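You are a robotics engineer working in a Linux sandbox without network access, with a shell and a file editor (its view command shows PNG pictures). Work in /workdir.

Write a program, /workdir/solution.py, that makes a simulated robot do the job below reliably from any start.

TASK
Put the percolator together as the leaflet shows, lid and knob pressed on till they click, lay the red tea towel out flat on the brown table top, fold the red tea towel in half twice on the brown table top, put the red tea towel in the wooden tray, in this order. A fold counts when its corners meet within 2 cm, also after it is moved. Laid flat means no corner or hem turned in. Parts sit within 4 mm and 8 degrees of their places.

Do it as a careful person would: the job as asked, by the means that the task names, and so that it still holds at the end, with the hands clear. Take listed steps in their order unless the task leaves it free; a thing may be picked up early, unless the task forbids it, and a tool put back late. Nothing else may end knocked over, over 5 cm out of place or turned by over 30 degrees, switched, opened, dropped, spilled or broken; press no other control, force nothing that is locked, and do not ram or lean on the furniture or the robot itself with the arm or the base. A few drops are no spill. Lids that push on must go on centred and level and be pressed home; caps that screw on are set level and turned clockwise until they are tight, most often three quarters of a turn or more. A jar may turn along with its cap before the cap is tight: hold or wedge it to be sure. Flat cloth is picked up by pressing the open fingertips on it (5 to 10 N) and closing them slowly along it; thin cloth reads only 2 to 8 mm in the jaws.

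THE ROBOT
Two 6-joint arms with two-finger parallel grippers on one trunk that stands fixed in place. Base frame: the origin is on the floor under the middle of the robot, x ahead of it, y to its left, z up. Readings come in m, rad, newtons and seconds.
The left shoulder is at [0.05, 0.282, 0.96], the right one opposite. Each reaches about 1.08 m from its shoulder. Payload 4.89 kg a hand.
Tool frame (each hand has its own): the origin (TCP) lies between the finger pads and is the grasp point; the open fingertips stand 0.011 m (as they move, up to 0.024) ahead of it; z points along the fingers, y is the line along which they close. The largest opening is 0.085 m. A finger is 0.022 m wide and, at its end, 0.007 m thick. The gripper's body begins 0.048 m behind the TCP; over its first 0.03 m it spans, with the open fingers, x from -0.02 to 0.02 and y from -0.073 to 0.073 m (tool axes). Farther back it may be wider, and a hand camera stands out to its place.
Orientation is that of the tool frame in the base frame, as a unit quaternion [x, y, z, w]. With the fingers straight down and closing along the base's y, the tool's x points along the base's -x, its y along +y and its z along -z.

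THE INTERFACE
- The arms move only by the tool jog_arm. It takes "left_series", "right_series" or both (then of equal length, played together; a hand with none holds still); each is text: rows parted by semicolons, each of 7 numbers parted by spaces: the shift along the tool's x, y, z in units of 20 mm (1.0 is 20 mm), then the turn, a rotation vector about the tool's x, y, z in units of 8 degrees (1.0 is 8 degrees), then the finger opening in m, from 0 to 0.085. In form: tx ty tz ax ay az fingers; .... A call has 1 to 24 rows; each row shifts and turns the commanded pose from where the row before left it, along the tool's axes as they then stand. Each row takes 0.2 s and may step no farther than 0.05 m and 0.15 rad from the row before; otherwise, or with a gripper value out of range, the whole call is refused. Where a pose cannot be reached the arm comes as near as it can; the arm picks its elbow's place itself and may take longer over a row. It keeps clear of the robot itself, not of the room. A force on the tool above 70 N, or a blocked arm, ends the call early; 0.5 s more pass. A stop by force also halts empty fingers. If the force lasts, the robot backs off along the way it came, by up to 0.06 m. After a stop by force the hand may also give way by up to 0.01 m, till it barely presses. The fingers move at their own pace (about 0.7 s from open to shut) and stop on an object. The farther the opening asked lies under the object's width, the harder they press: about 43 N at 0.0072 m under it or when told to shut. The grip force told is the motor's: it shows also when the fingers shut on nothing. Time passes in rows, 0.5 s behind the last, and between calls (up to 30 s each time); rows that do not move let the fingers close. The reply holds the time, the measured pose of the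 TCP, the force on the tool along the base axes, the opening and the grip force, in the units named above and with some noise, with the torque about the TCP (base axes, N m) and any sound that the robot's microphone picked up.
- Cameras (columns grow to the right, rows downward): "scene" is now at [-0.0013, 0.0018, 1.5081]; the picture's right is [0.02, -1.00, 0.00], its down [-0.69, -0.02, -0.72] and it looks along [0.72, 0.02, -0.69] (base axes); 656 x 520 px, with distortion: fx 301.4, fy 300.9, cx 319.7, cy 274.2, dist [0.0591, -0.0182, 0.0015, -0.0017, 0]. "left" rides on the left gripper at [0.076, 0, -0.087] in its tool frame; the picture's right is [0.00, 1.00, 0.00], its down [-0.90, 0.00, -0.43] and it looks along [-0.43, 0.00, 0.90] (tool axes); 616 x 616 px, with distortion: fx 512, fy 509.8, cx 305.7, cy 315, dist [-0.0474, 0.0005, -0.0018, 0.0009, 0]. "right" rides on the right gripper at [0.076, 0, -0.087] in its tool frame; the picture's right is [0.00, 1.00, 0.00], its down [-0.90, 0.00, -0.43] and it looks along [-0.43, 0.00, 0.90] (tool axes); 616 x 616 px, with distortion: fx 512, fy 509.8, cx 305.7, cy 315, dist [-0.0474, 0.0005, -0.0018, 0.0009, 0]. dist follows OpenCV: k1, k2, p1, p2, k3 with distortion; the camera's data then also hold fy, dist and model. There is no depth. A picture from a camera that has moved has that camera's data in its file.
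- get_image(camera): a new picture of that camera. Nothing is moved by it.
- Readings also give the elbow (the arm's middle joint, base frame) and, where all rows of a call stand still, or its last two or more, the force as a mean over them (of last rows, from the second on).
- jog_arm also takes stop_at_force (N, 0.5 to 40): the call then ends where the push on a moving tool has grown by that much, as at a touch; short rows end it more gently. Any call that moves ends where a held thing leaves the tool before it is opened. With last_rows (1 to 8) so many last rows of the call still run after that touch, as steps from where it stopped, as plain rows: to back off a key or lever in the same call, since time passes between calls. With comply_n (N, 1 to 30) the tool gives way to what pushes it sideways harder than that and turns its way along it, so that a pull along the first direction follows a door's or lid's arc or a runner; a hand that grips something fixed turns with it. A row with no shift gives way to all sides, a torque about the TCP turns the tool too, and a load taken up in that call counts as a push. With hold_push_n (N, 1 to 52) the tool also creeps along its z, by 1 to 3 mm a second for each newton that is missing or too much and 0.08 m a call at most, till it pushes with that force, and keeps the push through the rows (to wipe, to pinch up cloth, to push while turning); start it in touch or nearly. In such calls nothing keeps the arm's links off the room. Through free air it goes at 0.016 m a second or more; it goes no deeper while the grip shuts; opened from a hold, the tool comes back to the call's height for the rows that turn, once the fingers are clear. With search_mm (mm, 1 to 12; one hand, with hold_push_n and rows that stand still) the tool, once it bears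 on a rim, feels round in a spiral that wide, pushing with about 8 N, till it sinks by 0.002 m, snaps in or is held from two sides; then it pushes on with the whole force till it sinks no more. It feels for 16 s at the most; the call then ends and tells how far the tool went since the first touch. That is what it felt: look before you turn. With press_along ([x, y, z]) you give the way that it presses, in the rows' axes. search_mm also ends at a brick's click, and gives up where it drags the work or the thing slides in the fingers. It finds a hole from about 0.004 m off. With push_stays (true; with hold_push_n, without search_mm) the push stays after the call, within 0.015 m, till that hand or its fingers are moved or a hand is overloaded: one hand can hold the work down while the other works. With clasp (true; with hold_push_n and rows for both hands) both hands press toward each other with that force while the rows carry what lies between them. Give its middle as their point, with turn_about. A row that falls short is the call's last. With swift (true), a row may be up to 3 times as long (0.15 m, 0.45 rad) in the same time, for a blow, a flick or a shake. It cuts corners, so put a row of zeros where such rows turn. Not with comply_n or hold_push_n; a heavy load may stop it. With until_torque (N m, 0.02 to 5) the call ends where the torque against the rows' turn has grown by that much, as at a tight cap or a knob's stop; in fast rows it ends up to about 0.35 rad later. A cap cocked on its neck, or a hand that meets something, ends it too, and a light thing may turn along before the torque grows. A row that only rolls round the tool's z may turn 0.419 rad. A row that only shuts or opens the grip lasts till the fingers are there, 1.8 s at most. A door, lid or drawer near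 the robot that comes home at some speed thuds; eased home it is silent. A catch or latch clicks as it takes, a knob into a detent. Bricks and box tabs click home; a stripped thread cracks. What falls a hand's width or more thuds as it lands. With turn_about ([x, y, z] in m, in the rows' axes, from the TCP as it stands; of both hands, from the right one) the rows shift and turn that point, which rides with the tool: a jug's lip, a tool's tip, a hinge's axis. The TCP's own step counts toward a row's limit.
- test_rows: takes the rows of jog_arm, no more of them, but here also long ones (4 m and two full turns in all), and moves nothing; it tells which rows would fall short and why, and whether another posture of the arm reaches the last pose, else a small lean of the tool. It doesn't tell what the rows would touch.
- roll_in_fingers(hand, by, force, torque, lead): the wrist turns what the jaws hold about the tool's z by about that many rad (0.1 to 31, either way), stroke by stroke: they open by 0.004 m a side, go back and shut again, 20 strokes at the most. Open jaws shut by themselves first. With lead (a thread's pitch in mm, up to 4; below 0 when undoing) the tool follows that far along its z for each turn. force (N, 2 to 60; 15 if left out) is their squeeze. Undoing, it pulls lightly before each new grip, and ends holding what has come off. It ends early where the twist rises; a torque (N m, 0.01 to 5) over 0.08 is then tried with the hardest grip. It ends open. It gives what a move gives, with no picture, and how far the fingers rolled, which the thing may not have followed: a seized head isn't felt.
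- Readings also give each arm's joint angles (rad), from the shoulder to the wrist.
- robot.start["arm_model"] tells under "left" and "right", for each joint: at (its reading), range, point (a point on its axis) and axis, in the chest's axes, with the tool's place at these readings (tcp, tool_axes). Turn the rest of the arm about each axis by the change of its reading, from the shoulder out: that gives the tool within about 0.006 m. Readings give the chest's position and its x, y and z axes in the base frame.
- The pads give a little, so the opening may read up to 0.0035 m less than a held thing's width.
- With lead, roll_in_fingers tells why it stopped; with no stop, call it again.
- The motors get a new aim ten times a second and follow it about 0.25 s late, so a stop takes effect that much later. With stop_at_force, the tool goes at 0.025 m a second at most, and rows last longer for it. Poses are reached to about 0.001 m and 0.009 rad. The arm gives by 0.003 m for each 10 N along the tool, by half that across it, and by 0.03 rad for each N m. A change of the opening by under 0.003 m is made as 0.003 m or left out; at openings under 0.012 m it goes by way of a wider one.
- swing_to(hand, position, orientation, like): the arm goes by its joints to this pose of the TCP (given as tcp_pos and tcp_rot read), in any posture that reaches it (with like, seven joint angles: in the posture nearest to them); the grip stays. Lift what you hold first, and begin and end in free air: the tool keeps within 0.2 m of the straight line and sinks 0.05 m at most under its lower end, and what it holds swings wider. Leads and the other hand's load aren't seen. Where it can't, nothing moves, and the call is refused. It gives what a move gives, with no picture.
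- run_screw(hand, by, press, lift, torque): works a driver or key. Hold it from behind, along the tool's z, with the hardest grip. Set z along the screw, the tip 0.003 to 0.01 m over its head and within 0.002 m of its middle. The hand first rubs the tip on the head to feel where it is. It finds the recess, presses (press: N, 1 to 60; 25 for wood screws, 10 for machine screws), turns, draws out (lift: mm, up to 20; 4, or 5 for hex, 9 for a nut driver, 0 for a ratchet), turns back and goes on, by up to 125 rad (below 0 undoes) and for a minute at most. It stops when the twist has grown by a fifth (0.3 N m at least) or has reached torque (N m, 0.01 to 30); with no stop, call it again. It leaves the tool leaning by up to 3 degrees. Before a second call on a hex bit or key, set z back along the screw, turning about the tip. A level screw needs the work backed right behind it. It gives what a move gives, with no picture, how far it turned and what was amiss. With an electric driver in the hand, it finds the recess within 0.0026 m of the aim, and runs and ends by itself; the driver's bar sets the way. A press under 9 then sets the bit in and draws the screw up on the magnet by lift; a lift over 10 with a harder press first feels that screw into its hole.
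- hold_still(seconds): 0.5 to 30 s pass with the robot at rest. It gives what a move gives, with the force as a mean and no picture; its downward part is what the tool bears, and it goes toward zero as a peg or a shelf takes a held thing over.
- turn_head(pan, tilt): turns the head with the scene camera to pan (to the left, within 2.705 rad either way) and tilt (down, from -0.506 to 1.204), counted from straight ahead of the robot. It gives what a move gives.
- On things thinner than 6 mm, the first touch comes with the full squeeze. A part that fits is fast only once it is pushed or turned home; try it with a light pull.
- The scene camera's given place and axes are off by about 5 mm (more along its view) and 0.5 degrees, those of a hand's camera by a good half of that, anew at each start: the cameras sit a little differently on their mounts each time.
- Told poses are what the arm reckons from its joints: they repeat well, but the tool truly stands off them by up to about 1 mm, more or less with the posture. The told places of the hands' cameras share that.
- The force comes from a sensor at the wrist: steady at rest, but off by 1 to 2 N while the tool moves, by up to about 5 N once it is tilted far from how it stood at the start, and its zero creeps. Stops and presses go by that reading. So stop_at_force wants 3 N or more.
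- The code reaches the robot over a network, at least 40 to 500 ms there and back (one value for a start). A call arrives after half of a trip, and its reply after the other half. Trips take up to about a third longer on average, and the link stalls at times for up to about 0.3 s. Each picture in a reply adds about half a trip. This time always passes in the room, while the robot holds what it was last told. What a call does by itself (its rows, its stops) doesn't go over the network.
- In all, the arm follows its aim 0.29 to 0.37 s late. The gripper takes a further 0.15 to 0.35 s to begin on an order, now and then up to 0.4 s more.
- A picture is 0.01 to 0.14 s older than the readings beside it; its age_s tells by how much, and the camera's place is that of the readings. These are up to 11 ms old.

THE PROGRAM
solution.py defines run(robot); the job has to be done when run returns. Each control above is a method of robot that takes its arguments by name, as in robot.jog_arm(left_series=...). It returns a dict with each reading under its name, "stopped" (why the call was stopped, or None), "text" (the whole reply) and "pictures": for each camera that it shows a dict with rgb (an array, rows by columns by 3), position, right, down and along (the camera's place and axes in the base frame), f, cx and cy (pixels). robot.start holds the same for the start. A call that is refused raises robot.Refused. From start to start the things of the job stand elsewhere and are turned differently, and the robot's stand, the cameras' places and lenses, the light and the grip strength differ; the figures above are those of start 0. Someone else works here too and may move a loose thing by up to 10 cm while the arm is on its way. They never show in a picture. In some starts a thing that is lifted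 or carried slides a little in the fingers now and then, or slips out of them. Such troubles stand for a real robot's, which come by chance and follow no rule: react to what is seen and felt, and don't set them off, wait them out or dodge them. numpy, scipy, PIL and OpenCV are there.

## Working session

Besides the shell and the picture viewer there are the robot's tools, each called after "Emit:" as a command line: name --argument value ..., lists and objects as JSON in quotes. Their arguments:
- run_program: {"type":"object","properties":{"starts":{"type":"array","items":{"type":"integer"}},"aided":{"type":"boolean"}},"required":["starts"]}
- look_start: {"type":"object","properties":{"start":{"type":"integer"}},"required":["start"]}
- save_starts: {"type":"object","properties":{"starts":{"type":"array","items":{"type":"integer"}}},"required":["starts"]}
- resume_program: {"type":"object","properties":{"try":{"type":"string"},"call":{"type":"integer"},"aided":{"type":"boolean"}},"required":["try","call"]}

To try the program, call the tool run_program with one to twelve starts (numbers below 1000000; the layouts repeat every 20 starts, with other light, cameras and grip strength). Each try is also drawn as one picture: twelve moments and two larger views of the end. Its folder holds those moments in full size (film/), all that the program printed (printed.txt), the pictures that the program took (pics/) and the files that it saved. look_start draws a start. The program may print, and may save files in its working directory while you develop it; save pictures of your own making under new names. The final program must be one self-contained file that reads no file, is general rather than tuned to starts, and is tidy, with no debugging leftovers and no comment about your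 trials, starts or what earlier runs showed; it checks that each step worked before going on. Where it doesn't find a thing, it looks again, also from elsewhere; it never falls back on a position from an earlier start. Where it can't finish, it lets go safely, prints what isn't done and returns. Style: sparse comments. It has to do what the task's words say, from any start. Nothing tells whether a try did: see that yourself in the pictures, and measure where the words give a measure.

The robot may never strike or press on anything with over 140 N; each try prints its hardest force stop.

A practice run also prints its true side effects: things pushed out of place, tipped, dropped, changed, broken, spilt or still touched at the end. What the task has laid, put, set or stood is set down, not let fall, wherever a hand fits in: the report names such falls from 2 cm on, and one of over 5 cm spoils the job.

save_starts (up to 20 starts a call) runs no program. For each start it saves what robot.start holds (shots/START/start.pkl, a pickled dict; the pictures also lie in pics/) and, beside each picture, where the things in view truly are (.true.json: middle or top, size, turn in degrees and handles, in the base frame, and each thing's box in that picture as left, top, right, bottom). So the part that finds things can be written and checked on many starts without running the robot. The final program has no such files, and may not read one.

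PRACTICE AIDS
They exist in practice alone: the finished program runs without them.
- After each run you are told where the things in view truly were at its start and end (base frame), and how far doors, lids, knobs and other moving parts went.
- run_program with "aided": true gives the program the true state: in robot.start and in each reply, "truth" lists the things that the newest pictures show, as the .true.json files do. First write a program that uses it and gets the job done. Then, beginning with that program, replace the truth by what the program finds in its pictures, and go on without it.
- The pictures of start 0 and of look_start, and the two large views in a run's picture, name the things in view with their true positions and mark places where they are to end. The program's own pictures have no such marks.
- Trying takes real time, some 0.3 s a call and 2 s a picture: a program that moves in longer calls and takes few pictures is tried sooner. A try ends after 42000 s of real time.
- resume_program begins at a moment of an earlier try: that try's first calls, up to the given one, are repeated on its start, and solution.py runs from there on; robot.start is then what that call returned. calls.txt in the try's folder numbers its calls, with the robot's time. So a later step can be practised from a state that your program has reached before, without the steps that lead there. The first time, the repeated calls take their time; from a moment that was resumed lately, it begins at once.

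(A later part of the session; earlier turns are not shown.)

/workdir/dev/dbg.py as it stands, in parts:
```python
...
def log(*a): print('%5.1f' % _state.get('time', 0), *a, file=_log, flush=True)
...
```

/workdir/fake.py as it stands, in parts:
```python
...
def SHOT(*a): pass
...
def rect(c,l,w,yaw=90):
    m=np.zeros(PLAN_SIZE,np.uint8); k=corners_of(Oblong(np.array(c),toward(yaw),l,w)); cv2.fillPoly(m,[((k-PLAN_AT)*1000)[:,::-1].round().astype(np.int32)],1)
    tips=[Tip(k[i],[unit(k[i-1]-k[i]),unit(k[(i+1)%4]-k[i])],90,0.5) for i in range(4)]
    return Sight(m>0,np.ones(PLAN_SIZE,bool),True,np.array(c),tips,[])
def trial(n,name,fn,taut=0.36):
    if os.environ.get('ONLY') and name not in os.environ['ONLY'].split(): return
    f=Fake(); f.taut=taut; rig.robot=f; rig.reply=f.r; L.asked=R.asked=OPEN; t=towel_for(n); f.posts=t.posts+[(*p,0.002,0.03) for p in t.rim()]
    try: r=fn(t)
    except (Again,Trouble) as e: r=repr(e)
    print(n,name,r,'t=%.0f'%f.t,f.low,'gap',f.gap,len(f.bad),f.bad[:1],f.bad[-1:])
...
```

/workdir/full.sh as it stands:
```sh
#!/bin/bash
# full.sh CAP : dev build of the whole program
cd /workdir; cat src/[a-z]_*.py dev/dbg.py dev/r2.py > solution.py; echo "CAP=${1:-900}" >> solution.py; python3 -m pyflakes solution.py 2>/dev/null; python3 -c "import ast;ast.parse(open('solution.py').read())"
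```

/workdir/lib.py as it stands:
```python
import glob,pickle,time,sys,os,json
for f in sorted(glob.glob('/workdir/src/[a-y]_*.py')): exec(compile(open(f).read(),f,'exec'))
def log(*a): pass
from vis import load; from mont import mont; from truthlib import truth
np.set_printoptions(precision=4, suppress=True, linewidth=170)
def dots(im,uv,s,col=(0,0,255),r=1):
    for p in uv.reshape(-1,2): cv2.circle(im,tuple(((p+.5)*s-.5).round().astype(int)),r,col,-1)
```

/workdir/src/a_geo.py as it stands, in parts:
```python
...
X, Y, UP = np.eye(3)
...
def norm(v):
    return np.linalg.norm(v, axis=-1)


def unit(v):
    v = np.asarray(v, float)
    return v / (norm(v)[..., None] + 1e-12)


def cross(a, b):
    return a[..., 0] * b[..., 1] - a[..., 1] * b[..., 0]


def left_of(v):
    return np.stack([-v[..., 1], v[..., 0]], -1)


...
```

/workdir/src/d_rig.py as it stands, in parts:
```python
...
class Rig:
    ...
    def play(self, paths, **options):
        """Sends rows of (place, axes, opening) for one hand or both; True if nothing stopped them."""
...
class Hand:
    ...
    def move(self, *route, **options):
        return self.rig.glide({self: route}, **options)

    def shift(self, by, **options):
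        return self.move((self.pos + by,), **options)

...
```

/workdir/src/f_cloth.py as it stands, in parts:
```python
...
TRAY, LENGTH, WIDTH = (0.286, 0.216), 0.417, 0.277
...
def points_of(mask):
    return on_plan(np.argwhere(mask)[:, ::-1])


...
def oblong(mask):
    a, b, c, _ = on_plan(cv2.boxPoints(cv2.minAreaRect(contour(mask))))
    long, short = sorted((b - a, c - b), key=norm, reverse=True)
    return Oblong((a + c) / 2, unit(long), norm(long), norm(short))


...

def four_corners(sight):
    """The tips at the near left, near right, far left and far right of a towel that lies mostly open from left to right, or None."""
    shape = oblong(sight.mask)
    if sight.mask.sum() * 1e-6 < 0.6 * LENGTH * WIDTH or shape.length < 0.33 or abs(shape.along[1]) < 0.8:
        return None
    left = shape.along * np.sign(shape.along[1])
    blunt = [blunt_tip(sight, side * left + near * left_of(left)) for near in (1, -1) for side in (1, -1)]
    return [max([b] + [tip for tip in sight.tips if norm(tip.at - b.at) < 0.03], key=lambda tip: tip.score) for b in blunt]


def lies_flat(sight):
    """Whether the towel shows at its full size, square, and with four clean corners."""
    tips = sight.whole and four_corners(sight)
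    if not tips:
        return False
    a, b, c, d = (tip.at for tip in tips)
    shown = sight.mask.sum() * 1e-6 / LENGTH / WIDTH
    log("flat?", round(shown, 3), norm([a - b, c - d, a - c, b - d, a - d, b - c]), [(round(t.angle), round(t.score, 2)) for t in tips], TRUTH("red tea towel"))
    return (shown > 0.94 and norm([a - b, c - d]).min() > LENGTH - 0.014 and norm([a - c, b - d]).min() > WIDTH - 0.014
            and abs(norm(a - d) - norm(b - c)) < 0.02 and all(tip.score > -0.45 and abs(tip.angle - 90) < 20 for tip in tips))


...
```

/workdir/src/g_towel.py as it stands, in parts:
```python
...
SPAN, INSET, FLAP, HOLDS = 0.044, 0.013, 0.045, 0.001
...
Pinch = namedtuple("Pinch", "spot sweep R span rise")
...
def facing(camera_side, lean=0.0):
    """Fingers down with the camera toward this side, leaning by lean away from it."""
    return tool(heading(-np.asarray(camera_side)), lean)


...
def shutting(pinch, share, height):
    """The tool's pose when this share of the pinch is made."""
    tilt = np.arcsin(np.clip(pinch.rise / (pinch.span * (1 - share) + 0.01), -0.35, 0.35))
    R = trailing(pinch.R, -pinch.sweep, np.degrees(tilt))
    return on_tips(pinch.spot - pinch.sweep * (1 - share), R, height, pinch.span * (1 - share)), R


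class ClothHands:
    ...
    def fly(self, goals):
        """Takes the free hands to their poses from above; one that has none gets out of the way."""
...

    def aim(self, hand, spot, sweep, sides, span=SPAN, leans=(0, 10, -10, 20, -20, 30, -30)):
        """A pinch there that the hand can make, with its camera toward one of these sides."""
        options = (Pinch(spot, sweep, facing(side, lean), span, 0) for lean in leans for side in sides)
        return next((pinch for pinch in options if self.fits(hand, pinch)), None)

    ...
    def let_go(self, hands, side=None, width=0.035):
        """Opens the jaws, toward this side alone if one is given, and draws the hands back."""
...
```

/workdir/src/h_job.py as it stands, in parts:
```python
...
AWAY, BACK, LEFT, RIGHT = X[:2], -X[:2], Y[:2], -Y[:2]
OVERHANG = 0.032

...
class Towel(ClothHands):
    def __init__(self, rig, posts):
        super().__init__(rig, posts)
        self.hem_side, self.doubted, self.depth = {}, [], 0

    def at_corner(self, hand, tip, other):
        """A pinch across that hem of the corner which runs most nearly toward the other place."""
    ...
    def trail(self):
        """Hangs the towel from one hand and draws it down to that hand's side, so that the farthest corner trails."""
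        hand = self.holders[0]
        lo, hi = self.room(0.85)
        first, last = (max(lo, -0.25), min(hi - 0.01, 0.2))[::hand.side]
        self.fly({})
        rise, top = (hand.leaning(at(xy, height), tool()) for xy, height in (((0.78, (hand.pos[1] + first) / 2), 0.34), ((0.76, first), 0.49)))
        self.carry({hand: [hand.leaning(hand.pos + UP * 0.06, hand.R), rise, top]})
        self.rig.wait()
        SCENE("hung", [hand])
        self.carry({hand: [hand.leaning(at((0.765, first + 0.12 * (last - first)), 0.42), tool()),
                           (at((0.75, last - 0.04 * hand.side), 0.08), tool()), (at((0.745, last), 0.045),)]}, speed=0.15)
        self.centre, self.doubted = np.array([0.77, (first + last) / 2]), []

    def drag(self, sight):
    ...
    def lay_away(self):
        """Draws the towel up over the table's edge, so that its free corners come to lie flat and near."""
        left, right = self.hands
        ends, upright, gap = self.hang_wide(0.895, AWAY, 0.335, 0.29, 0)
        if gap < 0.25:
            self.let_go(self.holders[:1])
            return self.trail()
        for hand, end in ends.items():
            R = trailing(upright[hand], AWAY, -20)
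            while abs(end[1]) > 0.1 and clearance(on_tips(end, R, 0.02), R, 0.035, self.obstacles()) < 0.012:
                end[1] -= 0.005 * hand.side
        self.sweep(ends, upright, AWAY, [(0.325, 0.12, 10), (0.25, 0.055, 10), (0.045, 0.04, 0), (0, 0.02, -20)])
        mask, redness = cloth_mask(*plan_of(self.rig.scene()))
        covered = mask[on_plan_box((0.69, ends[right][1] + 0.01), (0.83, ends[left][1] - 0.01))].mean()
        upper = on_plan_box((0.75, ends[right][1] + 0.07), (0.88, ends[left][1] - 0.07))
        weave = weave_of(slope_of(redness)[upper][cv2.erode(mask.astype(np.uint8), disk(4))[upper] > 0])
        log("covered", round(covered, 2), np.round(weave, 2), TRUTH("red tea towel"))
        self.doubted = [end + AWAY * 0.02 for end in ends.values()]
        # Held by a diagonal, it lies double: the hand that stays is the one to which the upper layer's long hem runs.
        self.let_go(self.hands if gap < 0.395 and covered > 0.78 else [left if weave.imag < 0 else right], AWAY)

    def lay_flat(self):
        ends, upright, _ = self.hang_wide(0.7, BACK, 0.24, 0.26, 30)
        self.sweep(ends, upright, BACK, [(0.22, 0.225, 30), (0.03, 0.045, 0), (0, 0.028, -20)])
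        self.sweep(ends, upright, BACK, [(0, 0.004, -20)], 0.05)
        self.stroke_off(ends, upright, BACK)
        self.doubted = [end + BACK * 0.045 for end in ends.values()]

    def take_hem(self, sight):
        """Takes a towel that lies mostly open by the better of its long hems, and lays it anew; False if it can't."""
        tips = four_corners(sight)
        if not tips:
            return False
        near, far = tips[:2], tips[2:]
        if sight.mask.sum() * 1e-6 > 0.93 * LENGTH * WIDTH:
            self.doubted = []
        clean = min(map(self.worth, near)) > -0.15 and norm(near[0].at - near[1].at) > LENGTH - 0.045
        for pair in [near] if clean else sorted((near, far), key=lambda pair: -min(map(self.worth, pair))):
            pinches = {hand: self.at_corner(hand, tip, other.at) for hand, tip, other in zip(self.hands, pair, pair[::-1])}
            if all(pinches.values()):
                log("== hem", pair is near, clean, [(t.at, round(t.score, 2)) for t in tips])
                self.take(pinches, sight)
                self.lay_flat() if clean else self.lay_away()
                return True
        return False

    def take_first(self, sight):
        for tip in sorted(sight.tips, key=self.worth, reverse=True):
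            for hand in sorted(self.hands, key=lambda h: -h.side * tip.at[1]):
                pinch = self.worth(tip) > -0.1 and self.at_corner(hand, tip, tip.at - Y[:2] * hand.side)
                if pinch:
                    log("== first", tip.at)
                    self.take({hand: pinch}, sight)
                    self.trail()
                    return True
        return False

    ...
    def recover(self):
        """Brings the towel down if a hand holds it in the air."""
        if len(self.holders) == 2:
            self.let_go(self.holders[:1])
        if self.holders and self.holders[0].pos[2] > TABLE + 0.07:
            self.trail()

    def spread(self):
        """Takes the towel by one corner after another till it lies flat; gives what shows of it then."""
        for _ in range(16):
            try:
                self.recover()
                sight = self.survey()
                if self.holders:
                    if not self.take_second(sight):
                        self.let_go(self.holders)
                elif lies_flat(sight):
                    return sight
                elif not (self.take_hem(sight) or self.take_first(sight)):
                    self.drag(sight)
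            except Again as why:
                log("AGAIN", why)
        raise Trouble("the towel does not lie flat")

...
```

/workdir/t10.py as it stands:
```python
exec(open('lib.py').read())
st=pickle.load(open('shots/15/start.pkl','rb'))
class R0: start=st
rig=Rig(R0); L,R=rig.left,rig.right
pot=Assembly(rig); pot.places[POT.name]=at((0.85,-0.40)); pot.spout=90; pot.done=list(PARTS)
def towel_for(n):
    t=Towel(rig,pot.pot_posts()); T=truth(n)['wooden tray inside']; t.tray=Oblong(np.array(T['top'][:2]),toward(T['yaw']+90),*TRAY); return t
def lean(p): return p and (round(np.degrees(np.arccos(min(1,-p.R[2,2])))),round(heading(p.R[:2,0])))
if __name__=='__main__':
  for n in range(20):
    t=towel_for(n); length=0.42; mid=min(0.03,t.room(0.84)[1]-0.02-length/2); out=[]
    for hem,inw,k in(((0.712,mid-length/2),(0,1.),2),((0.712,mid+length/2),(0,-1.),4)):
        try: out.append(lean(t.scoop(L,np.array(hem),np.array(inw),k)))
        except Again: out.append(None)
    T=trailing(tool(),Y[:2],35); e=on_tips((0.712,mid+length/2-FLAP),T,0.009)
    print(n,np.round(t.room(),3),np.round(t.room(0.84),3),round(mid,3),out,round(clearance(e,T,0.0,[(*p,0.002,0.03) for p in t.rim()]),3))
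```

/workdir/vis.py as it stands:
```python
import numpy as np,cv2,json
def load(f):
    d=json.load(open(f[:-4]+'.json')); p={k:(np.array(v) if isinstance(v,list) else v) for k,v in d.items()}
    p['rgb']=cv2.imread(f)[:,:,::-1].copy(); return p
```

```bash
cd /workdir; for d in runs/037_start*; do echo "== $d"; grep -E "flat\?|== hem|== second|== first|covered" $d/log.txt | sed -E 's/\{.own_corners.*lies_open.: ([0-9.]+).*/ open \1/; s/\[\(array.*//' | cut -c1-190; done | head -230
```

```text
== runs/037_start112
152.4 == first [0.8511 0.0306]
190.5 == second [ 0.7937 -0.2067] 0.08 0.407 0.405
231.7 covered 0.0 (0.14+0.51j)  open 0.36
281.7 == first [ 0.893 -0.022]
321.2 == second [0.673  0.1131] -0.07 0.369 0.371
362.4 covered 0.41 (-0.32+0.2j)  open 0.51
371.7 == second [ 0.7057 -0.1019] 0.65 0.344 0.422
409.6 covered 0.87 (0.54+0.07j)  open 0.72
419.5 flat? 0.816 [0.4114 0.4141 0.2267 0.2385 0.4719 0.4755] [(93, np.float64(0.51)), (94, np.float64(0.63)), (90, np.float64(0.65)), (83, np.float64(-0.25))]  open 0.8
419.5 == hem True True 
472.8 flat? 0.999 [0.4159 0.4144 0.2773 0.2796 0.5003 0.4995] [(94, np.float64(0.48)), (89, np.float64(0.74)), (91, np.float64(0.61)), (89, np.float64(0.63))]  open 1.0
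738.1 == first [0.6363 0.091 ]
776.2 == second [ 0.7304 -0.0911] -0.44 0.293 0.346
== runs/037_start113
174.9 == first [1.0844 0.2559]
215.9 == second [ 0.7298 -0.139 ] -0.03 0.338 0.346
262.2 covered 0.53 (-0.31+0.11j)  open 0.54
272.5 == second [ 0.6814 -0.0701] 0.22 0.341 0.441
312.5 covered 1.0 (0.5+0.03j)  open 0.78
323.4 flat? 0.855 [0.4138 0.4092 0.2398 0.2409 0.4747 0.4784] [(92, np.float64(0.69)), (91, np.float64(0.67)), (89, np.float64(0.55)), (89, np.float64(0.54))]  open 0.86
323.4 == hem True True 
378.9 flat? 0.983 [0.4173 0.4105 0.277  0.2717 0.4959 0.4972] [(92, np.float64(0.72)), (88, np.float64(0.63)), (95, np.float64(0.54)), (91, np.float64(0.53))]  open 0.98
== runs/037_start114
186.4 == first [ 0.7786 -0.019 ]
223.0 == second [0.8098 0.0902] 0.3 0.348 0.349
261.2 covered 0.4 (-0.04+0.33j)  open 0.44
270.1 == second [ 0.6992 -0.1184] 0.71 0.36 0.375
307.6 covered 0.31 (0.13+0.36j)  open 0.38
316.4 == second [ 0.7012 -0.1262] 0.64 0.368 0.387
356.2 covered 0.0 0j  open 0.2
365.2 == second [ 0.8651 -0.1849] 0.32 0.386 0.393
405.2 covered 0.01 (0.15+0.16j)  open 0.21
414.1 == second [ 0.8179 -0.0895] 0.37 0.298 0.391
450.8 covered 0.0 0j  open 0.19
459.7 == second [ 1.001  -0.1372] 0.25 0.335 0.377
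499.6 covered 0.04 (0.29+0.21j)  open 0.21
508.6 == second [ 0.7911 -0.1237] 0.41 0.317 0.364
545.6 covered 0.0 0j  open 0.19
554.5 == second [ 0.9873 -0.1203] -0.55 0.319 0.364
590.8 covered 0.0 0j  open 0.17
599.8 == second [ 0.844  -0.1775] -0.5 0.349 0.375
637.8 covered 0.0 (-0.22-0.28j)  open 0.19
646.8 == second [0.8291 0.1696] 0.32 0.356 0.361
684.9 covered 0.0 (-0.13-0.19j)  open 0.23
693.8 == second [0.8134 0.1603] 0.59 0.355 0.371
734.2 covered 0.27 (-0.14-0.4j)  open 0.39
743.1 == second [0.7307 0.0954] 0.36 0.334 0.405
781.2 covered 0.88 (0.5-0.1j)  open 0.7
790.6 flat? 0.737 [0.4131 0.3869 0.2145 0.1906 0.4484 0.4476] [(87, np.float64(0.51)), (89, np.float64(0.66)), (90, -0.5), (90, -0.5)]  open 0.72
790.6 == hem True True 
== runs/037_start115
178.9 == first [0.7342 0.007 ]
214.0 == second [ 0.8816 -0.1515] 0.6 0.375 0.375
253.7 covered 0.08 (-0.08-0.03j)  open 0.34
262.3 == second [0.7992 0.0723] 0.58 0.289 0.406
298.0 covered 0.17 (-0.2-0.18j)  open 0.36
306.4 == second [0.8388 0.1868] 0.6 0.349 0.348
342.7 covered 0.06 (-0.2+0.02j)  open 0.34
351.1 == second [ 0.7752 -0.0905] -0.5 0.3 0.395
391.4 covered 0.35 (0.25+0.4j)  open 0.48
399.8 == second [ 0.7196 -0.1473] 0.55 0.384 0.394
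437.7 covered 0.7 (0.38+0.19j)  open 0.66
446.2 == second [ 0.7078 -0.1554] -0.5 0.397 0.406
485.3 covered 0.23 (0.12-0j)  open 0.44
493.7 == second [0.7663 0.1443] 0.73 0.366 0.388
530.2 covered 0.87 (0.47-0.11j)  open 0.74
538.9 flat? 0.833 [0.4106 0.4207 0.2311 0.2223 0.4599 0.4866] [(90, -0.5), (90, np.float64(0.73)), (89, np.float64(-0.08)), (92, np.float64(0.18))]  open 0.82
538.9 == hem True False 
576.0 covered 0.91 (0.52+0.08j)  open 0.77
584.7 flat? 0.841 [0.4135 0.4167 0.2247 0.2268 0.4814 0.4635] [(90, np.float64(0.61)), (90, -0.5), (91, np.float64(0.48)), (90, -0.5)]  open 0.83
584.7 == hem True False 
621.5 covered 0.92 (0.51-0.12j)  open 0.77
630.2 flat? 0.844 [0.4121 0.4224 0.2339 0.2256 0.4622 0.4899] [(90, -0.5), (90, np.float64(0.74)), (92, np.float64(0.2)), (92, np.float64(0.17))]  open 0.83
630.2 == hem False False 
670.3 covered 0.73 (0.5-0.09j)  open 0.71
678.8 == second [0.7242 0.1777] -0.5 0.412 0.422
718.3 covered 0.41 (0.1+0.25j)  open 0.51
726.9 == second [ 0.7388 -0.1508] 0.55 0.381 0.417
763.1 covered 0.91 (0.53+0.05j)  open 0.77
771.8 flat? 0.842 [0.4082 0.4107 0.2212 0.2355 0.4786 0.4587] [(89, np.float64(0.73)), (90, -0.5), (90, -0.5), (91, np.float64(0.69))]  open 0.84
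771.8 == hem True False 
== runs/037_start116
199.9 == first [ 0.8427 -0.0396]
241.6 == second [0.8792 0.0259] 0.57 0.305 0.304
285.3 covered 0.26 (-0.02+0.15j)  open 0.47
295.1 == second [ 0.7291 -0.1822] 0.74 0.37 0.37
337.7 covered 0.04 (-0.37-0.03j)  open 0.34
347.7 == second [0.8014 0.0624] 0.54 0.301 0.393
392.8 covered 0.48 (-0.13-0.22j)  open 0.53
402.7 == second [0.71   0.1022] 0.37 0.374 0.428
442.6 covered 0.96 (0.58+0.04j)  open 0.79
453.2 flat? 0.88 [0.4174 0.4162 0.2441 0.2452 0.4845 0.4821] [(96, np.float64(0.51)), (85, np.float64(0.56)), (85, np.float64(0.33)), (89, np.float64(0.46))]  open 0.87
453.2 == hem True True 
510.5 flat? 1.012 [0.4203 0.4165 0.2824 0.278  0.5047 0.5024] [(91, np.float64(0.63)), (87, np.float64(0.62)), (84, np.float64(0.26)), (88, np.float64(0.56))]  open 1.0
== runs/037_start117
165.8 == first [ 0.9675 -0.0454]
205.4 == second [0.875  0.1086] 0.33 0.381 0.399
250.8 covered 0.49 (-0.26-0.1j)  open 0.52
260.7 == second [0.7234 0.077 ] 0.53 0.324 0.38
299.8 covered 1.0 (0.4+0.08j)  open 0.7
310.5 flat? 0.745 [0.3535 0.3379 0.2457 0.277  0.44   0.4259] [(90, np.float64(0.44)), (90, np.float64(0.37)), (81, np.float64(0.08)), (90, -0.5)]  open 0.76
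310.5 == hem True False 
351.0 covered 0.99 (0.51-0.07j)  open 0.68
361.7 flat? 0.761 [0.3601 0.3628 0.2434 0.2317 0.4235 0.4412] [(96, np.float64(0.43)), (87, np.float64(0.67)), (84, np.float64(0.12)), (107, np.float64(-0.19))]  open 0.76
361.7 == hem True False 
402.7 covered 0.96 (0.47-0.08j)  open 0.68
413.4 flat? 0.727 [0.3552 0.364  0.2452 0.2127 0.4188 0.4331] [(91, np.float64(0.62)), (89, np.float64(0.43)), (84, np.float64(0.46)), (97, np.float64(0.58))]  open 0.72
413.4 == hem True False 
454.6 covered 0.96 (0.5-0.1j)  open 0.71
465.3 flat? 0.79 [0.374  0.3631 0.2431 0.25   0.4352 0.4513] [(93, np.float64(0.57)), (85, np.float64(0.57)), (80, np.float64(-0.01)), (97, np.float64(-0.28))]  open 0.8
465.3 == hem True True 
521.1 flat? 0.978 [0.4049 0.4151 0.2744 0.2667 0.4976 0.4847] [(85, np.float64(0.51)), (90, -0.5), (92, np.float64(0.27)), (89, np.float64(0.64))]  open 0.99
521.1 == hem False False 
565.7 covered 1.0 (0.47+0.06j)  open 0.83
576.5 flat? 0.879 [0.4141 0.4209 0.2479 0.2463 0.4902 0.4801] [(93, np.float64(0.51)), (101, np.float64(0.26)), (89, np.float64(-0.17)), (76, np.float64(0.11))]  open 0.87
576.5 == hem True True 
633.6 flat? 0.966 [0.3946 0.4092 0.2704 0.2703 0.497  0.4713] [(89, np.float64(0.6)), (90, -0.5), (100, np.float64(0.18)), (96, np.float64(0.55))]  open 0.98
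633.6 == hem False False 
678.0 covered 1.0 (0.46+0.01j)  open 0.84
688.8 flat? 0.889 [0.4174 0.426  0.2464 0.249  0.4893 0.4888] [(89, np.float64(0.66)), (88, np.float64(0.67)), (77, np.float64(-0.31)), (85, np.float64(0.52))]  open 0.87
688.8 == hem True True 
744.6 flat? 0.999 [0.419  0.4089 0.2741 0.2787 0.4987 0.4968] [(91, np.float64(0.6)), (89, np.float64(0.68)), (100, np.float64(0.09)), (92, np.float64(0.51))]  open 1.0
== runs/037_start118
165.6 == first [ 0.8401 -0.0025]
203.0 == second [0.8807 0.0785] 0.53 0.356 0.356
244.1 covered 0.31 (-0.41+0.08j)  open 0.46
253.1 == second [ 0.7223 -0.0727] 0.7 0.319 0.318
293.9 covered 0.23 (0.04+0.39j)  open 0.41
303.2 == second [ 0.7081 -0.1176] 0.65 0.355 0.386
344.9 covered 0.0 (0.06+0.01j)  open 0.25
354.1 == second [ 0.8266 -0.1303] -0.5 0.337 0.384
396.8 covered 0.12 (-0.36-0.14j)  open 0.35
405.9 == second [0.7381 0.0595] 0.65 0.302 0.39
443.5 covered 0.24 (0.13+0.22j)  open 0.43
452.5 == second [ 0.8889 -0.1796] 0.27 0.341 0.341
489.9 covered 0.41 (0.34+0.07j)  open 0.46
509.1 == first [0.698  0.1649]
547.8 == second [ 0.7129 -0.0931] 0.65 0.297 0.407
584.5 covered 0.01 (-0.4-0.02j)  open 0.25
608.1 == first [ 0.7728 -0.0552]
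645.8 == second [0.7198 0.1641] 0.26 0.416 0.414
687.9 covered 0.16 (-0.27-0.26j)  open 0.34
697.1 == second [0.7323 0.081 ] 0.64 0.321 0.425
732.8 covered 0.78 (0.48-0.16j)  open 0.61
741.9 == second [0.6833 0.1757] 0.73 0.398 0.398
785.0 covered 0.31 (0.04+0.28j)  open 0.44
794.0 == second [ 0.7518 -0.1338] -0.5 0.361 0.421
== runs/037_start119
185.9 == first [0.8761 0.0867]
226.8 == second [ 0.6502 -0.1402] 0.45 0.353 0.389
266.6 covered 0.64 (0.44-0.17j)  open 0.53
276.9 == second [0.7152 0.1349] 0.6 0.347 0.353
318.9 covered 0.29 (-0.17+0.1j)  open 0.43
329.2 == second [ 0.7788 -0.1125] 0.3 0.317 0.367
370.4 covered 0.89 (0.51-0.1j)  open 0.69
381.8 flat? 0.747 [0.3812 0.3683 0.2296 0.2131 0.4369 0.4334] [(89, np.float64(0.54)), (87, np.float64(0.63)), (90, -0.5), (105, np.float64(0.19))]  open 0.74
381.8 == hem True True 
439.4 flat? 0.887 [0.3839 0.347  0.282  0.2751 0.4663 0.4518] [(95, np.float64(0.42)), (87, np.float64(0.64)), (88, np.float64(0.63)), (98, np.float64(0.39))]  open 0.9
439.4 == hem True True 
496.4 flat? 0.827 [0.3663 0.357  0.2689 0.2754 0.4502 0.455 ] [(90, -0.5), (91, np.float64(0.69)), (83, np.float64(0.58)), (96, np.float64(0.46))]  open 0.83
496.4 == hem False False 
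541.3 covered 1.0 (0.49-0.01j)  open 0.82
552.7 flat? 0.901 [0.3793 0.3761 0.264  0.2732 0.4628 0.4641] [(98, np.float64(0.32)), (93, np.float64(0.62)), (94, np.float64(-0.12)), (97, np.float64(0.46))]  open 0.91
552.7 == hem True True 
611.1 flat? 0.98 [0.4001 0.4113 0.2627 0.2761 0.4753 0.4983] [(90, -0.5), (88, np.float64(0.65)), (93, np.float64(0.18)), (91, np.float64(0.6))]  open 0.99
611.1 == hem False False 
656.0 covered 1.0 (0.53-0.01j)  open 0.86
667.3 flat? 0.948 [0.4132 0.4168 0.2461 0.2764 0.4884 0.4918] [(106, np.float64(-0.27)), (90, np.float64(0.72)), (82, np.float64(-0.02)), (95, np.float64(0.35))]  open 0.95
667.3 == hem False False 
712.6 covered 1.0 (0.5-0.02j)  open 0.85
724.0 flat? 0.935 [0.4149 0.4139 0.2687 0.244  0.4797 0.4944] [(102, np.float64(-0.12)), (89, np.float64(0.71)), (98, np.float64(0.19)), (80, np.float64(0.38))]  open 0.93
724.0 == hem True True 
783.4 flat? 0.859 [0.4055 0.4126 0.2076 0.2774 0.4532 0.4943] [(90, -0.5), (86, np.float64(0.58)), (93, np.float64(0.64)), (93, np.float64(0.53))]  open 0.88
783.4 == hem False False 
== runs/037_start120
278.4 == first [0.8039 0.1345]
320.2 == second [ 0.7039 -0.1102] 0.68 0.313 0.354
367.9 covered 0.76 (0.28+0.25j)  open 0.65
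378.5 == second [ 0.6817 -0.1679] 0.59 0.41 0.409
425.4 covered 0.18 (0.35-0.26j)  open 0.35
436.0 == second [0.7634 0.1657] 0.56 0.386 0.418
478.9 covered 0.95 (0.47-0.01j)  open 0.8
490.6 flat? 0.875 [0.4159 0.4212 0.243  0.2444 0.4872 0.4814] [(90, np.float64(0.58)), (97, np.float64(0.55)), (88, np.float64(0.27)), (85, np.float64(0.53))]  open 0.87
490.6 == hem True True 
550.0 flat? 1.003 [0.4167 0.4197 0.2759 0.2828 0.5026 0.5031] [(93, np.float64(0.45)), (88, np.float64(0.68)), (92, np.float64(0.28)), (82, np.float64(0.35))]  open 1.0
== runs/037_start121
172.6 == first [ 0.7552 -0.0325]
210.6 == second [0.797 0.11 ] -0.23 0.362 0.371
247.2 covered 0.97 (0.53+0.21j)  open 0.71
256.1 flat? 0.778 [0.3787 0.4028 0.22   0.2472 0.4548 0.455 ] [(83, np.float64(0.3)), (97, np.float64(0.49)), (101, np.float64(0.07)), (88, np.float64(0.54))]  open 0.77
256.1 == hem True True 
304.9 flat? 0.912 [0.384  0.4132 0.2498 0.2791 0.4689 0.4867] [(82, np.float64(0.25)), (95, np.float64(0.54)), (92, np.float64(0.38)), (89, np.float64(0.35))]  open 0.93
304.9 == hem False False 
344.6 covered 1.0 (0.49+0.03j)  open 0.85
353.4 flat? 0.941 [0.4113 0.3994 0.2663 0.2685 0.4884 0.4828] [(96, np.float64(0.49)), (94, np.float64(0.56)), (90, -0.5), (90, -0.5)]  open 0.94
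353.4 == hem True True 
401.8 flat? 0.996 [0.4175 0.4137 0.2768 0.2767 0.5015 0.4972] [(91, np.float64(0.62)), (91, np.float64(0.67)), (95, np.float64(0.18)), (86, np.float64(0.28))]  open 1.0
== runs/037_start122
== runs/037_start123
160.6 == first [0.994  0.1881]
200.3 == second [ 0.8073 -0.2347] -0.5 0.439 0.44
244.9 covered 0.51 (-0.32+0.18j)  open 0.5
254.3 == second [ 0.7012 -0.0752] 0.45 0.332 0.432
291.6 covered 1.0 (0.51-0.07j)  open 0.74
301.6 flat? 0.761 [0.3772 0.3653 0.2479 0.2439 0.4258 0.464 ] [(90, -0.5), (89, np.float64(0.7)), (90, -0.5), (87, np.float64(0.27))]  open 0.77
301.6 == hem True False 
341.5 covered 0.92 (0.53+0.19j)  open 0.69
351.5 flat? 0.766 [0.3819 0.384  0.2221 0.2445 0.4581 0.4382] [(89, np.float64(0.42)), (97, np.float64(0.39)), (90, np.float64(0.53)), (90, np.float64(0.68))]  open 0.76
351.5 == hem True True 
406.9 flat? 0.994 [0.4167 0.4052 0.264  0.2766 0.5037 0.4795] [(93, np.float64(0.66)), (93, np.float64(0.5)), (90, -0.5), (83, np.float64(0.42))]  open 0.99
406.9 == hem True True 
462.2 flat? 0.998 [0.4169 0.4032 0.2662 0.2776 0.5034 0.4802] [(94, np.float64(0.66)), (90, np.float64(0.58)), (90, -0.5), (87, np.float64(0.53))]  open 1.0
462.2 == hem True True 
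516.1 flat? 0.996 [0.4182 0.4046 0.2659 0.275  0.5043 0.4799] [(89, np.float64(0.74)), (93, np.float64(0.5)), (90, -0.5), (85, np.float64(0.54))]  open 1.0
516.1 == hem True True 
570.2 flat? 0.997 [0.4178 0.4061 0.2628 0.2764 0.5036 0.4806] [(93, np.float64(0.69)), (91, np.float64(0.55)), (90, -0.5), (86, np.float64(0.55))]  open 1.0
570.2 == hem True True 
625.9 flat? 1.001 [0.4173 0.4065 0.2635 0.2757 0.5026 0.4817] [(92, np.float64(0.68)), (95, np.float64(0.45)), (90, -0.5), (87, np.float64(0.51))]  open 1.0
625.9 == hem True True 
680.7 flat? 0.992 [0.4179 0.4067 0.261  0.2748 0.503  0.4799] [(93, np.float64(0.67)), (91, np.float64(0.57)), (90, -0.5), (87, np.float64(0.52))]  open 1.0
680.7 == hem True True 
737.4 flat? 0.992 [0.4158 0.4028 0.2648 0.2769 0.5044 0.4767] [(89, np.float64(0.74)), (95, np.float64(0.43)), (90, -0.5), (87, np.float64(0.49))]  open 1.0
737.4 == hem True True 
792.5 flat? 0.995 [0.417  0.4079 0.2599 0.2762 0.5027 0.4806] [(93, np.float64(0.64)), (94, np.float64(0.47)), (90, -0.5), (87, np.float64(0.56))]  open 1.0
792.5 == hem True True 
```

```bash
cd /workdir && cp -r src src_old12 && python3 - <<'E'
import re
p='src/f_cloth.py'; s=open(p).read()
s=s.replace('''def four_corners(sight):
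    """The tips at the near left, near right, far left and far right of a towel that lies mostly open from left to right, or None."""
    shape = oblong(sight.mask)
    if sight.mask.sum() * 1e-6 < 0.6 * LENGTH * WIDTH or shape.length < 0.33 or abs(shape.along[1]) < 0.8:
''','''def share_shown(sight):
    return sight.mask.sum() * 1e-6 / LENGTH / WIDTH


def is_square(tip, least=-0.15):
    return tip.score > least and abs(tip.angle - 90) < 20


def four_corners(sight):
    """The tips at the near left, near right, far left and far right of a towel that lies mostly open from left to right, or None."""
    shape = oblong(sight.mask)
    if share_shown(sight) < 0.6 or shape.length < 0.33 or abs(shape.along[1]) < 0.8:
''')
s=s.replace('''    shown = sight.mask.sum() * 1e-6 / LENGTH / WIDTH
    log("flat?", round(shown, 3),''','''    log("flat?", round(share_shown(sight), 3),''')
s=s.replace('''    return (shown > 0.94 and norm''','''    return (share_shown(sight) > 0.94 and norm''')
s=s.replace('''all(tip.score > -0.45 and abs(tip.angle - 90) < 20 for tip in tips))
''','''all(is_square(tip, -0.45) for tip in tips))


def turned_in(sight, all_round):
    """For each near corner, or each of all four, that is turned in: the place where the outline ends there, and the way out."""
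    tips = four_corners(sight)
    if not tips or share_shown(sight) < 0.7:
        return []
    shape, points, found = oblong(sight.mask), points_of(sight.mask), []
    left = shape.along * np.sign(shape.along[1])
    for i, tip in enumerate(tips if all_round else tips[:2]):
        along, across = left * (1, -1)[i % 2], left_of(left) * (1, -1)[i // 2]
        corner = tip.at if is_square(tip) else shape.centre + along * shape.length / 2 + across * shape.width / 2
        short = [not is_square(tip) or is_square(other) and norm(tip.at - other.at) < size - 0.014
                 for other, size in ((tips[i ^ 1], LENGTH), (tips[i ^ 2], WIDTH * all_round))]
        out, inner = unit(along * short[0] + across * short[1]), corner - 0.02 * (along + across)
        line = (points - inner)[np.abs(cross(points - inner, out)) < 0.004] @ out
        if any(short) and len(line):
            found.append((inner + out * line.max(), out))
    return found
''')
open(p,'w').write(s)

p='src/g_towel.py'; s=open(p).read()
s=s.replace('''    def aim(self, hand, spot, sweep, sides, span=SPAN, leans=(0, 10, -10, 20, -20, 30, -30)):
        """A pinch there that the hand can make, with its camera toward one of these sides."""
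        options = (Pinch(spot, sweep, facing(side, lean), span, 0) for lean in leans for side in sides)
''','''    def aim(self, hand, spot, sweep, sides, span=SPAN, leans=(0, 10, -10, 20, -20, 30, -30), rise=0):
        """A pinch there that the hand can make, with its camera toward one of these sides."""
        options = (Pinch(spot, sweep, facing(side, lean), span, rise) for lean in leans for side in sides)
''')
s+='''
    def iron(self, edge, out):
        """Holds the cloth down with one finger, and strokes out over its edge with the other."""
        strokes = ((hand, self.aim(hand, edge - 0.052 * out, -span / 2 * out, (left_of(out), -left_of(out)), span, rise=-0.001))
                   for span in (0.082, 0.07, 0.058) for hand in sorted(self.hands, key=lambda h: -h.side * edge[1]))
        hand, stroke = next((pair for pair in strokes if pair[1]), (None, None))
        log("iron", edge, out, stroke and stroke.span)
        if stroke:
            self.fly({hand: (*shutting(stroke, 1, 0.06), 0)})
            hand.move(shutting(stroke, 1, 0.006), speed=0.07)
            SHOT("anchored", [hand])
            shares = np.r_[[1] * 6, np.linspace(1, 0, 15)[1:], 0, 0, 0, 0]
            self.rig.play({hand: [(*shutting(stroke, made, 0.006), stroke.span * (1 - asked)) for made, asked in zip(shares, shares[2:])]},
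                          hold_push_n=4)
            SHOT("swept", [hand])
            hand.shift(UP * 0.05, speed=0.06)
'''
open(p,'w').write(s)

p='src/h_job.py'; s=open(p).read()
s=s.replace('''        self.hem_side, self.doubted, self.depth = {}, [], 0
''','''        self.hem_side, self.doubted, self.depth = {}, [], 0
        self.laid_flat, self.ironed, self.poor_lays = False, True, 0
''')
s=s.replace('''        self.centre, self.doubted = np.array([0.77, (first + last) / 2]), []
''','''        self.centre, self.doubted, self.laid_flat, self.poor_lays = np.array([0.77, (first + last) / 2]), [], False, 0
''')
s=s.replace('''        self.doubted = [end + AWAY * 0.02 for end in ends.values()]
        # Held by a diagonal, it lies double: the hand that stays is the one to which the upper layer's long hem runs.
        self.let_go(self.hands if gap < 0.395 and covered > 0.78 else [left if weave.imag < 0 else right], AWAY)
''','''        self.doubted, self.laid_flat, self.ironed = [end + AWAY * 0.02 for end in ends.values()], False, False
        self.poor_lays = self.poor_lays + 1 if covered < 0.4 else 0
        thicker = max(self.hands, key=lambda hand: hand.width)
        if gap < 0.395 and covered > 0.6:
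            loose = self.hands
        elif self.poor_lays and thicker.width > 0.0037:
            loose = [thicker]
        elif self.poor_lays > 1:
            loose = self.holders[:1]
        else:
            # Held by a diagonal, it lies double: the hand that stays is the one to which the upper layer's long hem runs.
            loose = [left if weave.imag < 0 else right]
        self.let_go(loose, AWAY)
        if self.poor_lays > 1:
            self.trail()
''')
s=s.replace('''        self.doubted = [end + BACK * 0.045 for end in ends.values()]
''','''        self.doubted, self.laid_flat, self.ironed = [end + BACK * 0.045 for end in ends.values()], True, False
''')
s=s.replace('''        if sight.mask.sum() * 1e-6 > 0.93 * LENGTH * WIDTH:
            self.doubted = []
        clean = min(map(self.worth, near)) > -0.15 and norm(near[0].at - near[1].at) > LENGTH - 0.045
        for pair in [near] if clean else sorted((near, far), key=lambda pair: -min(map(self.worth, pair))):
''','''        if share_shown(sight) > 0.93:
            self.doubted = []
        clean = not self.laid_flat and min(map(self.worth, near)) > -0.15 and norm(near[0].at - near[1].at) > LENGTH - 0.045
        # Laid away by its near hem it is turned over, so that what was tucked under comes to lie on top.
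        for pair in (near, far) if clean or self.ironed else sorted((near, far), key=lambda pair: -min(map(self.worth, pair))):
''')
s=s.replace('''                self.lay_flat() if clean else self.lay_away()
''','''                self.lay_flat() if clean and pair is near else self.lay_away()
''')
s=s.replace('''    def take_first(self, sight):''','''    def iron_corners(self, sight):
        """Strokes out the corners that are turned in, once after each lay; False if there is nothing to stroke."""
        corners = [] if self.ironed else turned_in(sight, self.laid_flat or share_shown(sight) > 0.94)
        for edge, out in corners:
            self.ironed = True
            self.iron(edge, out)
        return bool(corners)

    def take_first(self, sight):''')
s=s.replace('''        for _ in range(16):
            try:
                self.recover()''','''        while self.rig.reply["time"] < PATIENCE:
            try:
                self.recover()''')
s=s.replace('''elif not (self.take_hem(sight) or self.take_first(sight)):''','''elif not (self.iron_corners(sight) or self.take_hem(sight) or self.take_first(sight)):''')
s=s.replace("OVERHANG = 0.032","OVERHANG, PATIENCE = 0.032, 2000")
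s=s.replace("self.laid_flat, self.ironed, self.poor_lays = False, True, 0","self.laid_flat, self.ironed, self.poor_lays = False, False, 0")
open(p,'w').write(s)
E
cat fake.py | head -120
```

```text
# kinematic stand-in for the robot: catches code errors, over-long rows and poses out of reach
exec(open('t10.py').read().split("if __name__")[0])
def arm_balls(h,r):
    p,M,pts,ax=h.chain.forward(np.array(r[h.name+'_joint angles'])[h.chain.used])
    p=np.array(r[h.name+'_tcp_pos']); b=hand_balls(min(OPEN,float(r[h.name+'_width']))); b[:,:3]=p+b[:,:3]@M.T
    k=np.vstack([np.linspace(pts[i],pts[i+1],8) for i in (2,3,4)]+[np.linspace(pts[5],p-0.16*M[:,2],4)])
    return np.vstack([b,np.c_[k,np.full(len(k),0.05)]])
def arm_gap(r):
    a,b=arm_balls(L,r),arm_balls(R,r); d=norm(a[:,None,:3]-b[:,:3])-a[:,None,3]-b[:,3]; i,j=np.unravel_index(d.argmin(),d.shape)
    return round(float(d.min()),3),int(i),int(j)
class Fake:
    class Refused(Exception): pass
    def __init__(s): s.start=dict(st); s.r=dict(st); s.t=0; s.bad=[]; s.grab=0.007; s.low=(9,); s.gap=(9,)
    def jog_arm(s,**kw):
        text=''
        for h in(L,R):
            if h.name+'_series' not in kw: continue
            rows=kw[h.name+'_series']
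            if not rows: continue
            p=np.array(s.r[h.name+'_tcp_pos'],float); M=Rot.from_quat(s.r[h.name+'_tcp_rot']).as_matrix(); q=np.array(s.r[h.name+'_joint angles'],float)
            rows=[np.array(r.split(),float) for r in rows.split(';')]; assert len(rows)<=24
            for r in rows:
                assert norm(r[:3])*0.02<=0.05 and np.radians(norm(r[3:6])*8)<=0.15 and 0<=r[6]<=0.085,r
                p=p+M@r[:3]*0.02; M=M@Rot.from_rotvec(r[3:6]*8,degrees=True).as_matrix()
                k=h.chain.solve(p,M,q[h.chain.used])
                if k is None: s.bad.append((h.name,p.round(3).tolist(),round(np.degrees(np.arccos(min(1,-M[2,2]))))))
                else: q[h.chain.used]=k
                s.low=min(s.low,(round(float(clearance(p,M,r[6],s.posts)),3),h.name,p.round(3).tolist(),round(heading(M[:2,0]))))
            s.r.update({h.name+'_tcp_pos':p,h.name+'_tcp_rot':Rot.from_matrix(M).as_quat(),h.name+'_joint angles':q,h.name+'_width':r[6] or s.grab})
        s.t+=0.2*len(rows)+0.5
        s.gap=min(s.gap,arm_gap(s.r)+(round(s.t),))
        if kw.get('stop_at_force')==4 and 'left_series' in kw and 'right_series' in kw and norm(s.r['left_tcp_pos']-s.r['right_tcp_pos'])>s.taut: return dict(s.r,text='',stopped='force')
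        return dict(s.r,text=text,stopped=None)
    def hold_still(s,seconds): return dict(s.r,text='',stopped=None)
    def get_image(s,camera): return {'pictures':st['pictures']}
def SHOT(*a): pass
SCENE=SHOT
def TRUTH(*a): pass
MEET=SPANS=TRUTH
far_edge=lambda v:np.zeros(3)
has_moved=lambda *a:False
see_tray=lambda *a:None
see_tail=lambda *a:(np.array([0.73,0.1]),toward(88))
def rect(c,l,w,yaw=90):
    m=np.zeros(PLAN_SIZE,np.uint8); k=corners_of(Oblong(np.array(c),toward(yaw),l,w)); cv2.fillPoly(m,[((k-PLAN_AT)*1000)[:,::-1].round().astype(np.int32)],1)
    tips=[Tip(k[i],[unit(k[i-1]-k[i]),unit(k[(i+1)%4]-k[i])],90,0.5) for i in range(4)]
    return Sight(m>0,np.ones(PLAN_SIZE,bool),True,np.array(c),tips,[])
def trial(n,name,fn,taut=0.36):
    if os.environ.get('ONLY') and name not in os.environ['ONLY'].split(): return
    f=Fake(); f.taut=taut; rig.robot=f; rig.reply=f.r; L.asked=R.asked=OPEN; t=towel_for(n); f.posts=t.posts+[(*p,0.002,0.03) for p in t.rim()]
    try: r=fn(t)
    except (Again,Trouble) as e: r=repr(e)
    print(n,name,r,'t=%.0f'%f.t,f.low,'gap',f.gap,len(f.bad),f.bad[:1],f.bad[-1:])
if __name__=='__main__':
  for n in map(int,sys.argv[1:]):
    t=towel_for(n); m=min(0.03,t.room(0.84)[1]-0.23); m2=min(0,t.room()[1]-0.2)
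    def sized(l,w,fn):
        def f(t): t.length,t.width=l,w; return fn(t)
        return f
    trial(n,'fold1',sized(0.42,0.278,lambda t:t.fold_across(rect((0.785,m2),0.415,0.275))))
    trial(n,'fold1r',sized(0.42,0.278,lambda t:t.fold_across(rect((0.797,0.005),0.415,0.275))))
    y=t.lane()
    def swivel(t):
        ss=[rect((0.73,y),0.275,0.2075,87),rect((0.765,y),0.275,0.2075,3),rect((0.7065,y),0.275,0.2075,0)]; t.survey=lambda:ss.pop(0); t.depth=0.277; return bool(t.tug(t.swivel(ss.pop(0),-1)))
    trial(n,'swivel',swivel)
    def fold2(t): t.depth=0.277; t.overlook((0.7,y)); return t.fold_over(rect((0.7065,y),0.275,0.2075,1))
    trial(n,'fold2',fold2)
    trial(n,'stow',lambda t:t.stow(rect((0.672,y),0.21,0.137,0)))
    if len(sys.argv)>3: continue
    trial(n,'near',lambda t:t.take_hem(rect((0.775,m2),0.415,0.245)))
    def far(t): t.doubted=[np.array([0.65,m2+y]) for y in(-0.2,0.2)]; return t.take_hem(rect((0.775,m2),0.415,0.245))
    trial(n,'far',far,0.4)
    for y in (0.1,-0.1):
        def first(t):
            s=rect((0.78,y),0.2,0.1,100); t.take_first(s); h=t.holders[0]; t.overlook(t.centre); return h.name,t.take_second(rect((0.76,-0.1*h.side-0.03),0.2,0.1,70))
        trial(n,'first',first,0.4)
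    trial(n,'drag',lambda t:t.drag(rect((0.88,0.12),0.2,0.15)))
```

```bash
cd /workdir && python3 - <<'E'
s=open('fake.py').read()
s=s.replace("    if len(sys.argv)>3: continue\n","""    def iron(t):
        t.laid_flat=True; s=rect((0.785,m2),0.415,0.275); s=s._replace(tips=[k._replace(score=-0.4) for k in s.tips]); return t.iron_corners(s)
    trial(n,'iron',iron)
    def iron2(t):
        t.laid_flat=True; s=rect((0.77,m2),0.385,0.255); return t.iron_corners(s)
    trial(n,'iron2',iron2)
    if len(sys.argv)>3: continue
""")
open('fake.py','w').write(s)
E
grep -n "def log" t10.py lib.py | head; ONLY="iron iron2 near far first" python3 fake.py 0 3 2>&1 | cut -c1-220; ONLY="iron" python3 fake.py 1 2 4 5 6 7 8 9 10 11 12 13 14 15 16 17 18 19 2>&1 | cut -c1-220
```

```text
lib.py:3:def log(*a): pass
0 iron True t=52 (0.08, 'right', [0.915, -0.2, 0.759], 45) gap (0.498, 13, 36, 16) 0 [] []
0 iron2 True t=52 (0.085, 'right', [0.89, -0.185, 0.759], 45) gap (0.483, 20, 5, 2) 0 [] []
0 near True t=37 (0.073, 'right', [0.708, -0.193, 0.769], -90) gap (0.22, 48, 48, 22) 0 [] []
0 far True t=41 (0.071, 'right', [0.708, -0.2, 0.769], -90) gap (0.22, 48, 48, 22) 0 [] []
0 first ('left', True) t=69 (0.013, 'right', [0.887, -0.195, 0.785], -90) gap (0.163, 14, 48, 23) 0 [] []
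0 first ('right', True) t=69 (0.013, 'right', [0.887, -0.195, 0.785], -90) gap (0.194, 48, 6, 22) 0 [] []
3 iron True t=52 (0.01, 'left', [0.911, 0.196, 0.763], 135) gap (0.498, 13, 36, 16) 0 [] []
3 iron2 True t=52 (0.017, 'left', [0.89, 0.185, 0.759], 135) gap (0.483, 20, 5, 2) 0 [] []
3 near True t=37 (0.044, 'left', [0.708, 0.193, 0.769], 90) gap (0.22, 48, 48, 22) 0 [] []
3 far True t=41 (0.038, 'left', [0.708, 0.2, 0.769], 90) gap (0.22, 48, 48, 22) 0 [] []
3 first ('left', True) t=69 (0.013, 'right', [0.887, -0.195, 0.785], -90) gap (0.163, 14, 48, 23) 0 [] []
3 first ('right', True) t=69 (0.013, 'right', [0.887, -0.195, 0.785], -90) gap (0.194, 48, 6, 22) 0 [] []
1 iron True t=52 (0.08, 'right', [0.915, -0.2, 0.759], 45) gap (0.498, 13, 36, 16) 0 [] []
2 iron True t=52 (0.045, 'left', [0.915, 0.2, 0.759], 135) gap (0.498, 13, 36, 16) 0 [] []
4 iron True t=52 (0.022, 'left', [0.915, 0.2, 0.759], 135) gap (0.498, 13, 36, 16) 0 [] []
5 iron True t=52 (0.068, 'left', [0.915, 0.2, 0.759], 135) gap (0.498, 13, 36, 16) 0 [] []
6 iron True t=52 (0.08, 'right', [0.915, -0.2, 0.759], 45) gap (0.498, 13, 36, 16) 0 [] []
7 iron True t=52 (0.026, 'left', [0.915, 0.2, 0.759], 135) gap (0.498, 13, 36, 16) 0 [] []
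8 iron True t=52 (0.08, 'right', [0.915, -0.2, 0.759], 45) gap (0.498, 13, 36, 16) 0 [] []
9 iron True t=52 (0.006, 'left', [0.907, 0.184, 0.766], 135) gap (0.49, 20, 5, 2) 0 [] []
10 iron True t=52 (0.023, 'left', [0.915, 0.2, 0.759], 135) gap (0.498, 13, 36, 16) 0 [] []
11 iron True t=52 (0.08, 'right', [0.915, -0.2, 0.759], 45) gap (0.498, 13, 36, 16) 0 [] []
12 iron True t=52 (0.054, 'left', [0.915, 0.2, 0.759], 135) gap (0.498, 13, 36, 16) 0 [] []
13 iron True t=52 (0.064, 'left', [0.915, 0.2, 0.759], 135) gap (0.498, 13, 36, 16) 0 [] []
14 iron True t=52 (0.007, 'left', [0.915, 0.2, 0.759], 135) gap (0.498, 13, 36, 16) 0 [] []
15 iron True t=52 (0.075, 'left', [0.655, 0.2, 0.759], -135) gap (0.498, 13, 36, 16) 0 [] []
16 iron True t=52 (0.041, 'left', [0.915, 0.173, 0.759], 135) gap (0.473, 20, 5, 2) 0 [] []
17 iron True t=52 (0.038, 'left', [0.915, 0.2, 0.759], 135) gap (0.498, 13, 36, 16) 0 [] []
18 iron True t=52 (0.068, 'left', [0.915, 0.2, 0.759], 135) gap (0.498, 13, 36, 16) 0 [] []
19 iron True t=52 (0.08, 'right', [0.915, -0.2, 0.759], 45) gap (0.498, 13, 36, 16) 0 [] []
```

```bash
cd /workdir && cat dev/r2.py && ./full.sh 1150 && echo "PATIENCE=820" >> solution.py && tail -5 solution.py && cat flow.sh sl.sh
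```

```text
_run=run
def run(robot):
    try: _run(Spy(robot))
    except Cap: print('CAP')
def run(robot):
    try: _run(Spy(robot))
    except Cap: print('CAP')
CAP=1150
PATIENCE=820
#!/bin/bash
# flow.sh RUNNO : one line of steps per start
cd /workdir; for d in runs/$1_*; do python3 - $d <<'P'
import sys,re
o=[]
for l in open(sys.argv[1]+'/log.txt'):
    w=l.split(); 
    if len(w)<2: continue
    t=w[0].split('.')[0]; k=w[1]
    if k=='==' and w[2] in('first','second'): o.append('| %s %s'%(t,w[2][0].upper()+w[2][1:3]))
    elif k=='==' and w[2]=='hem': o.append('| %s Hem%s'%(t,'FLAT' if w[4]=='True' else 'near' if w[3]=='True' else 'far'))
    elif k=='heap': o.append('| %s heap'%t)
    elif k=='taut': o.append('%.2f'%float(w[2]))
    elif k=='covered': o.append('c'+w[2])
    elif k=='AGAIN': o.append('!'+'_'.join(w[2:])[:26].replace('the_',''))
    elif k=='flat?' and float(w[2])>0.85: o.append('f'+w[2])
    elif k=='folded?': m=re.search(r'MEET \[(.*)\]',l); o.append('|| %s FOLD[%s]'%(t,m and ','.join(x for x in m.group(1).split() if int(x)<100)))
    elif k=='!!' and 'snap' not in l and 'as much' not in l: o.append('!!'+l.split("[")[1][1:30].replace(' ','_'))
print(sys.argv[1][-4:],' '.join(o))
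P
done
#!/bin/bash
# sl.sh RUN [cols]: short log
grep -v "  pic " /workdir/runs/$1/log.txt | sed -e "s/'lies_open.*MEET/MEET/" -e "s/np.float64//g" -e "s/{'own_corners'://" -e "s/array//g" | cut -c1-${2:-280}
```

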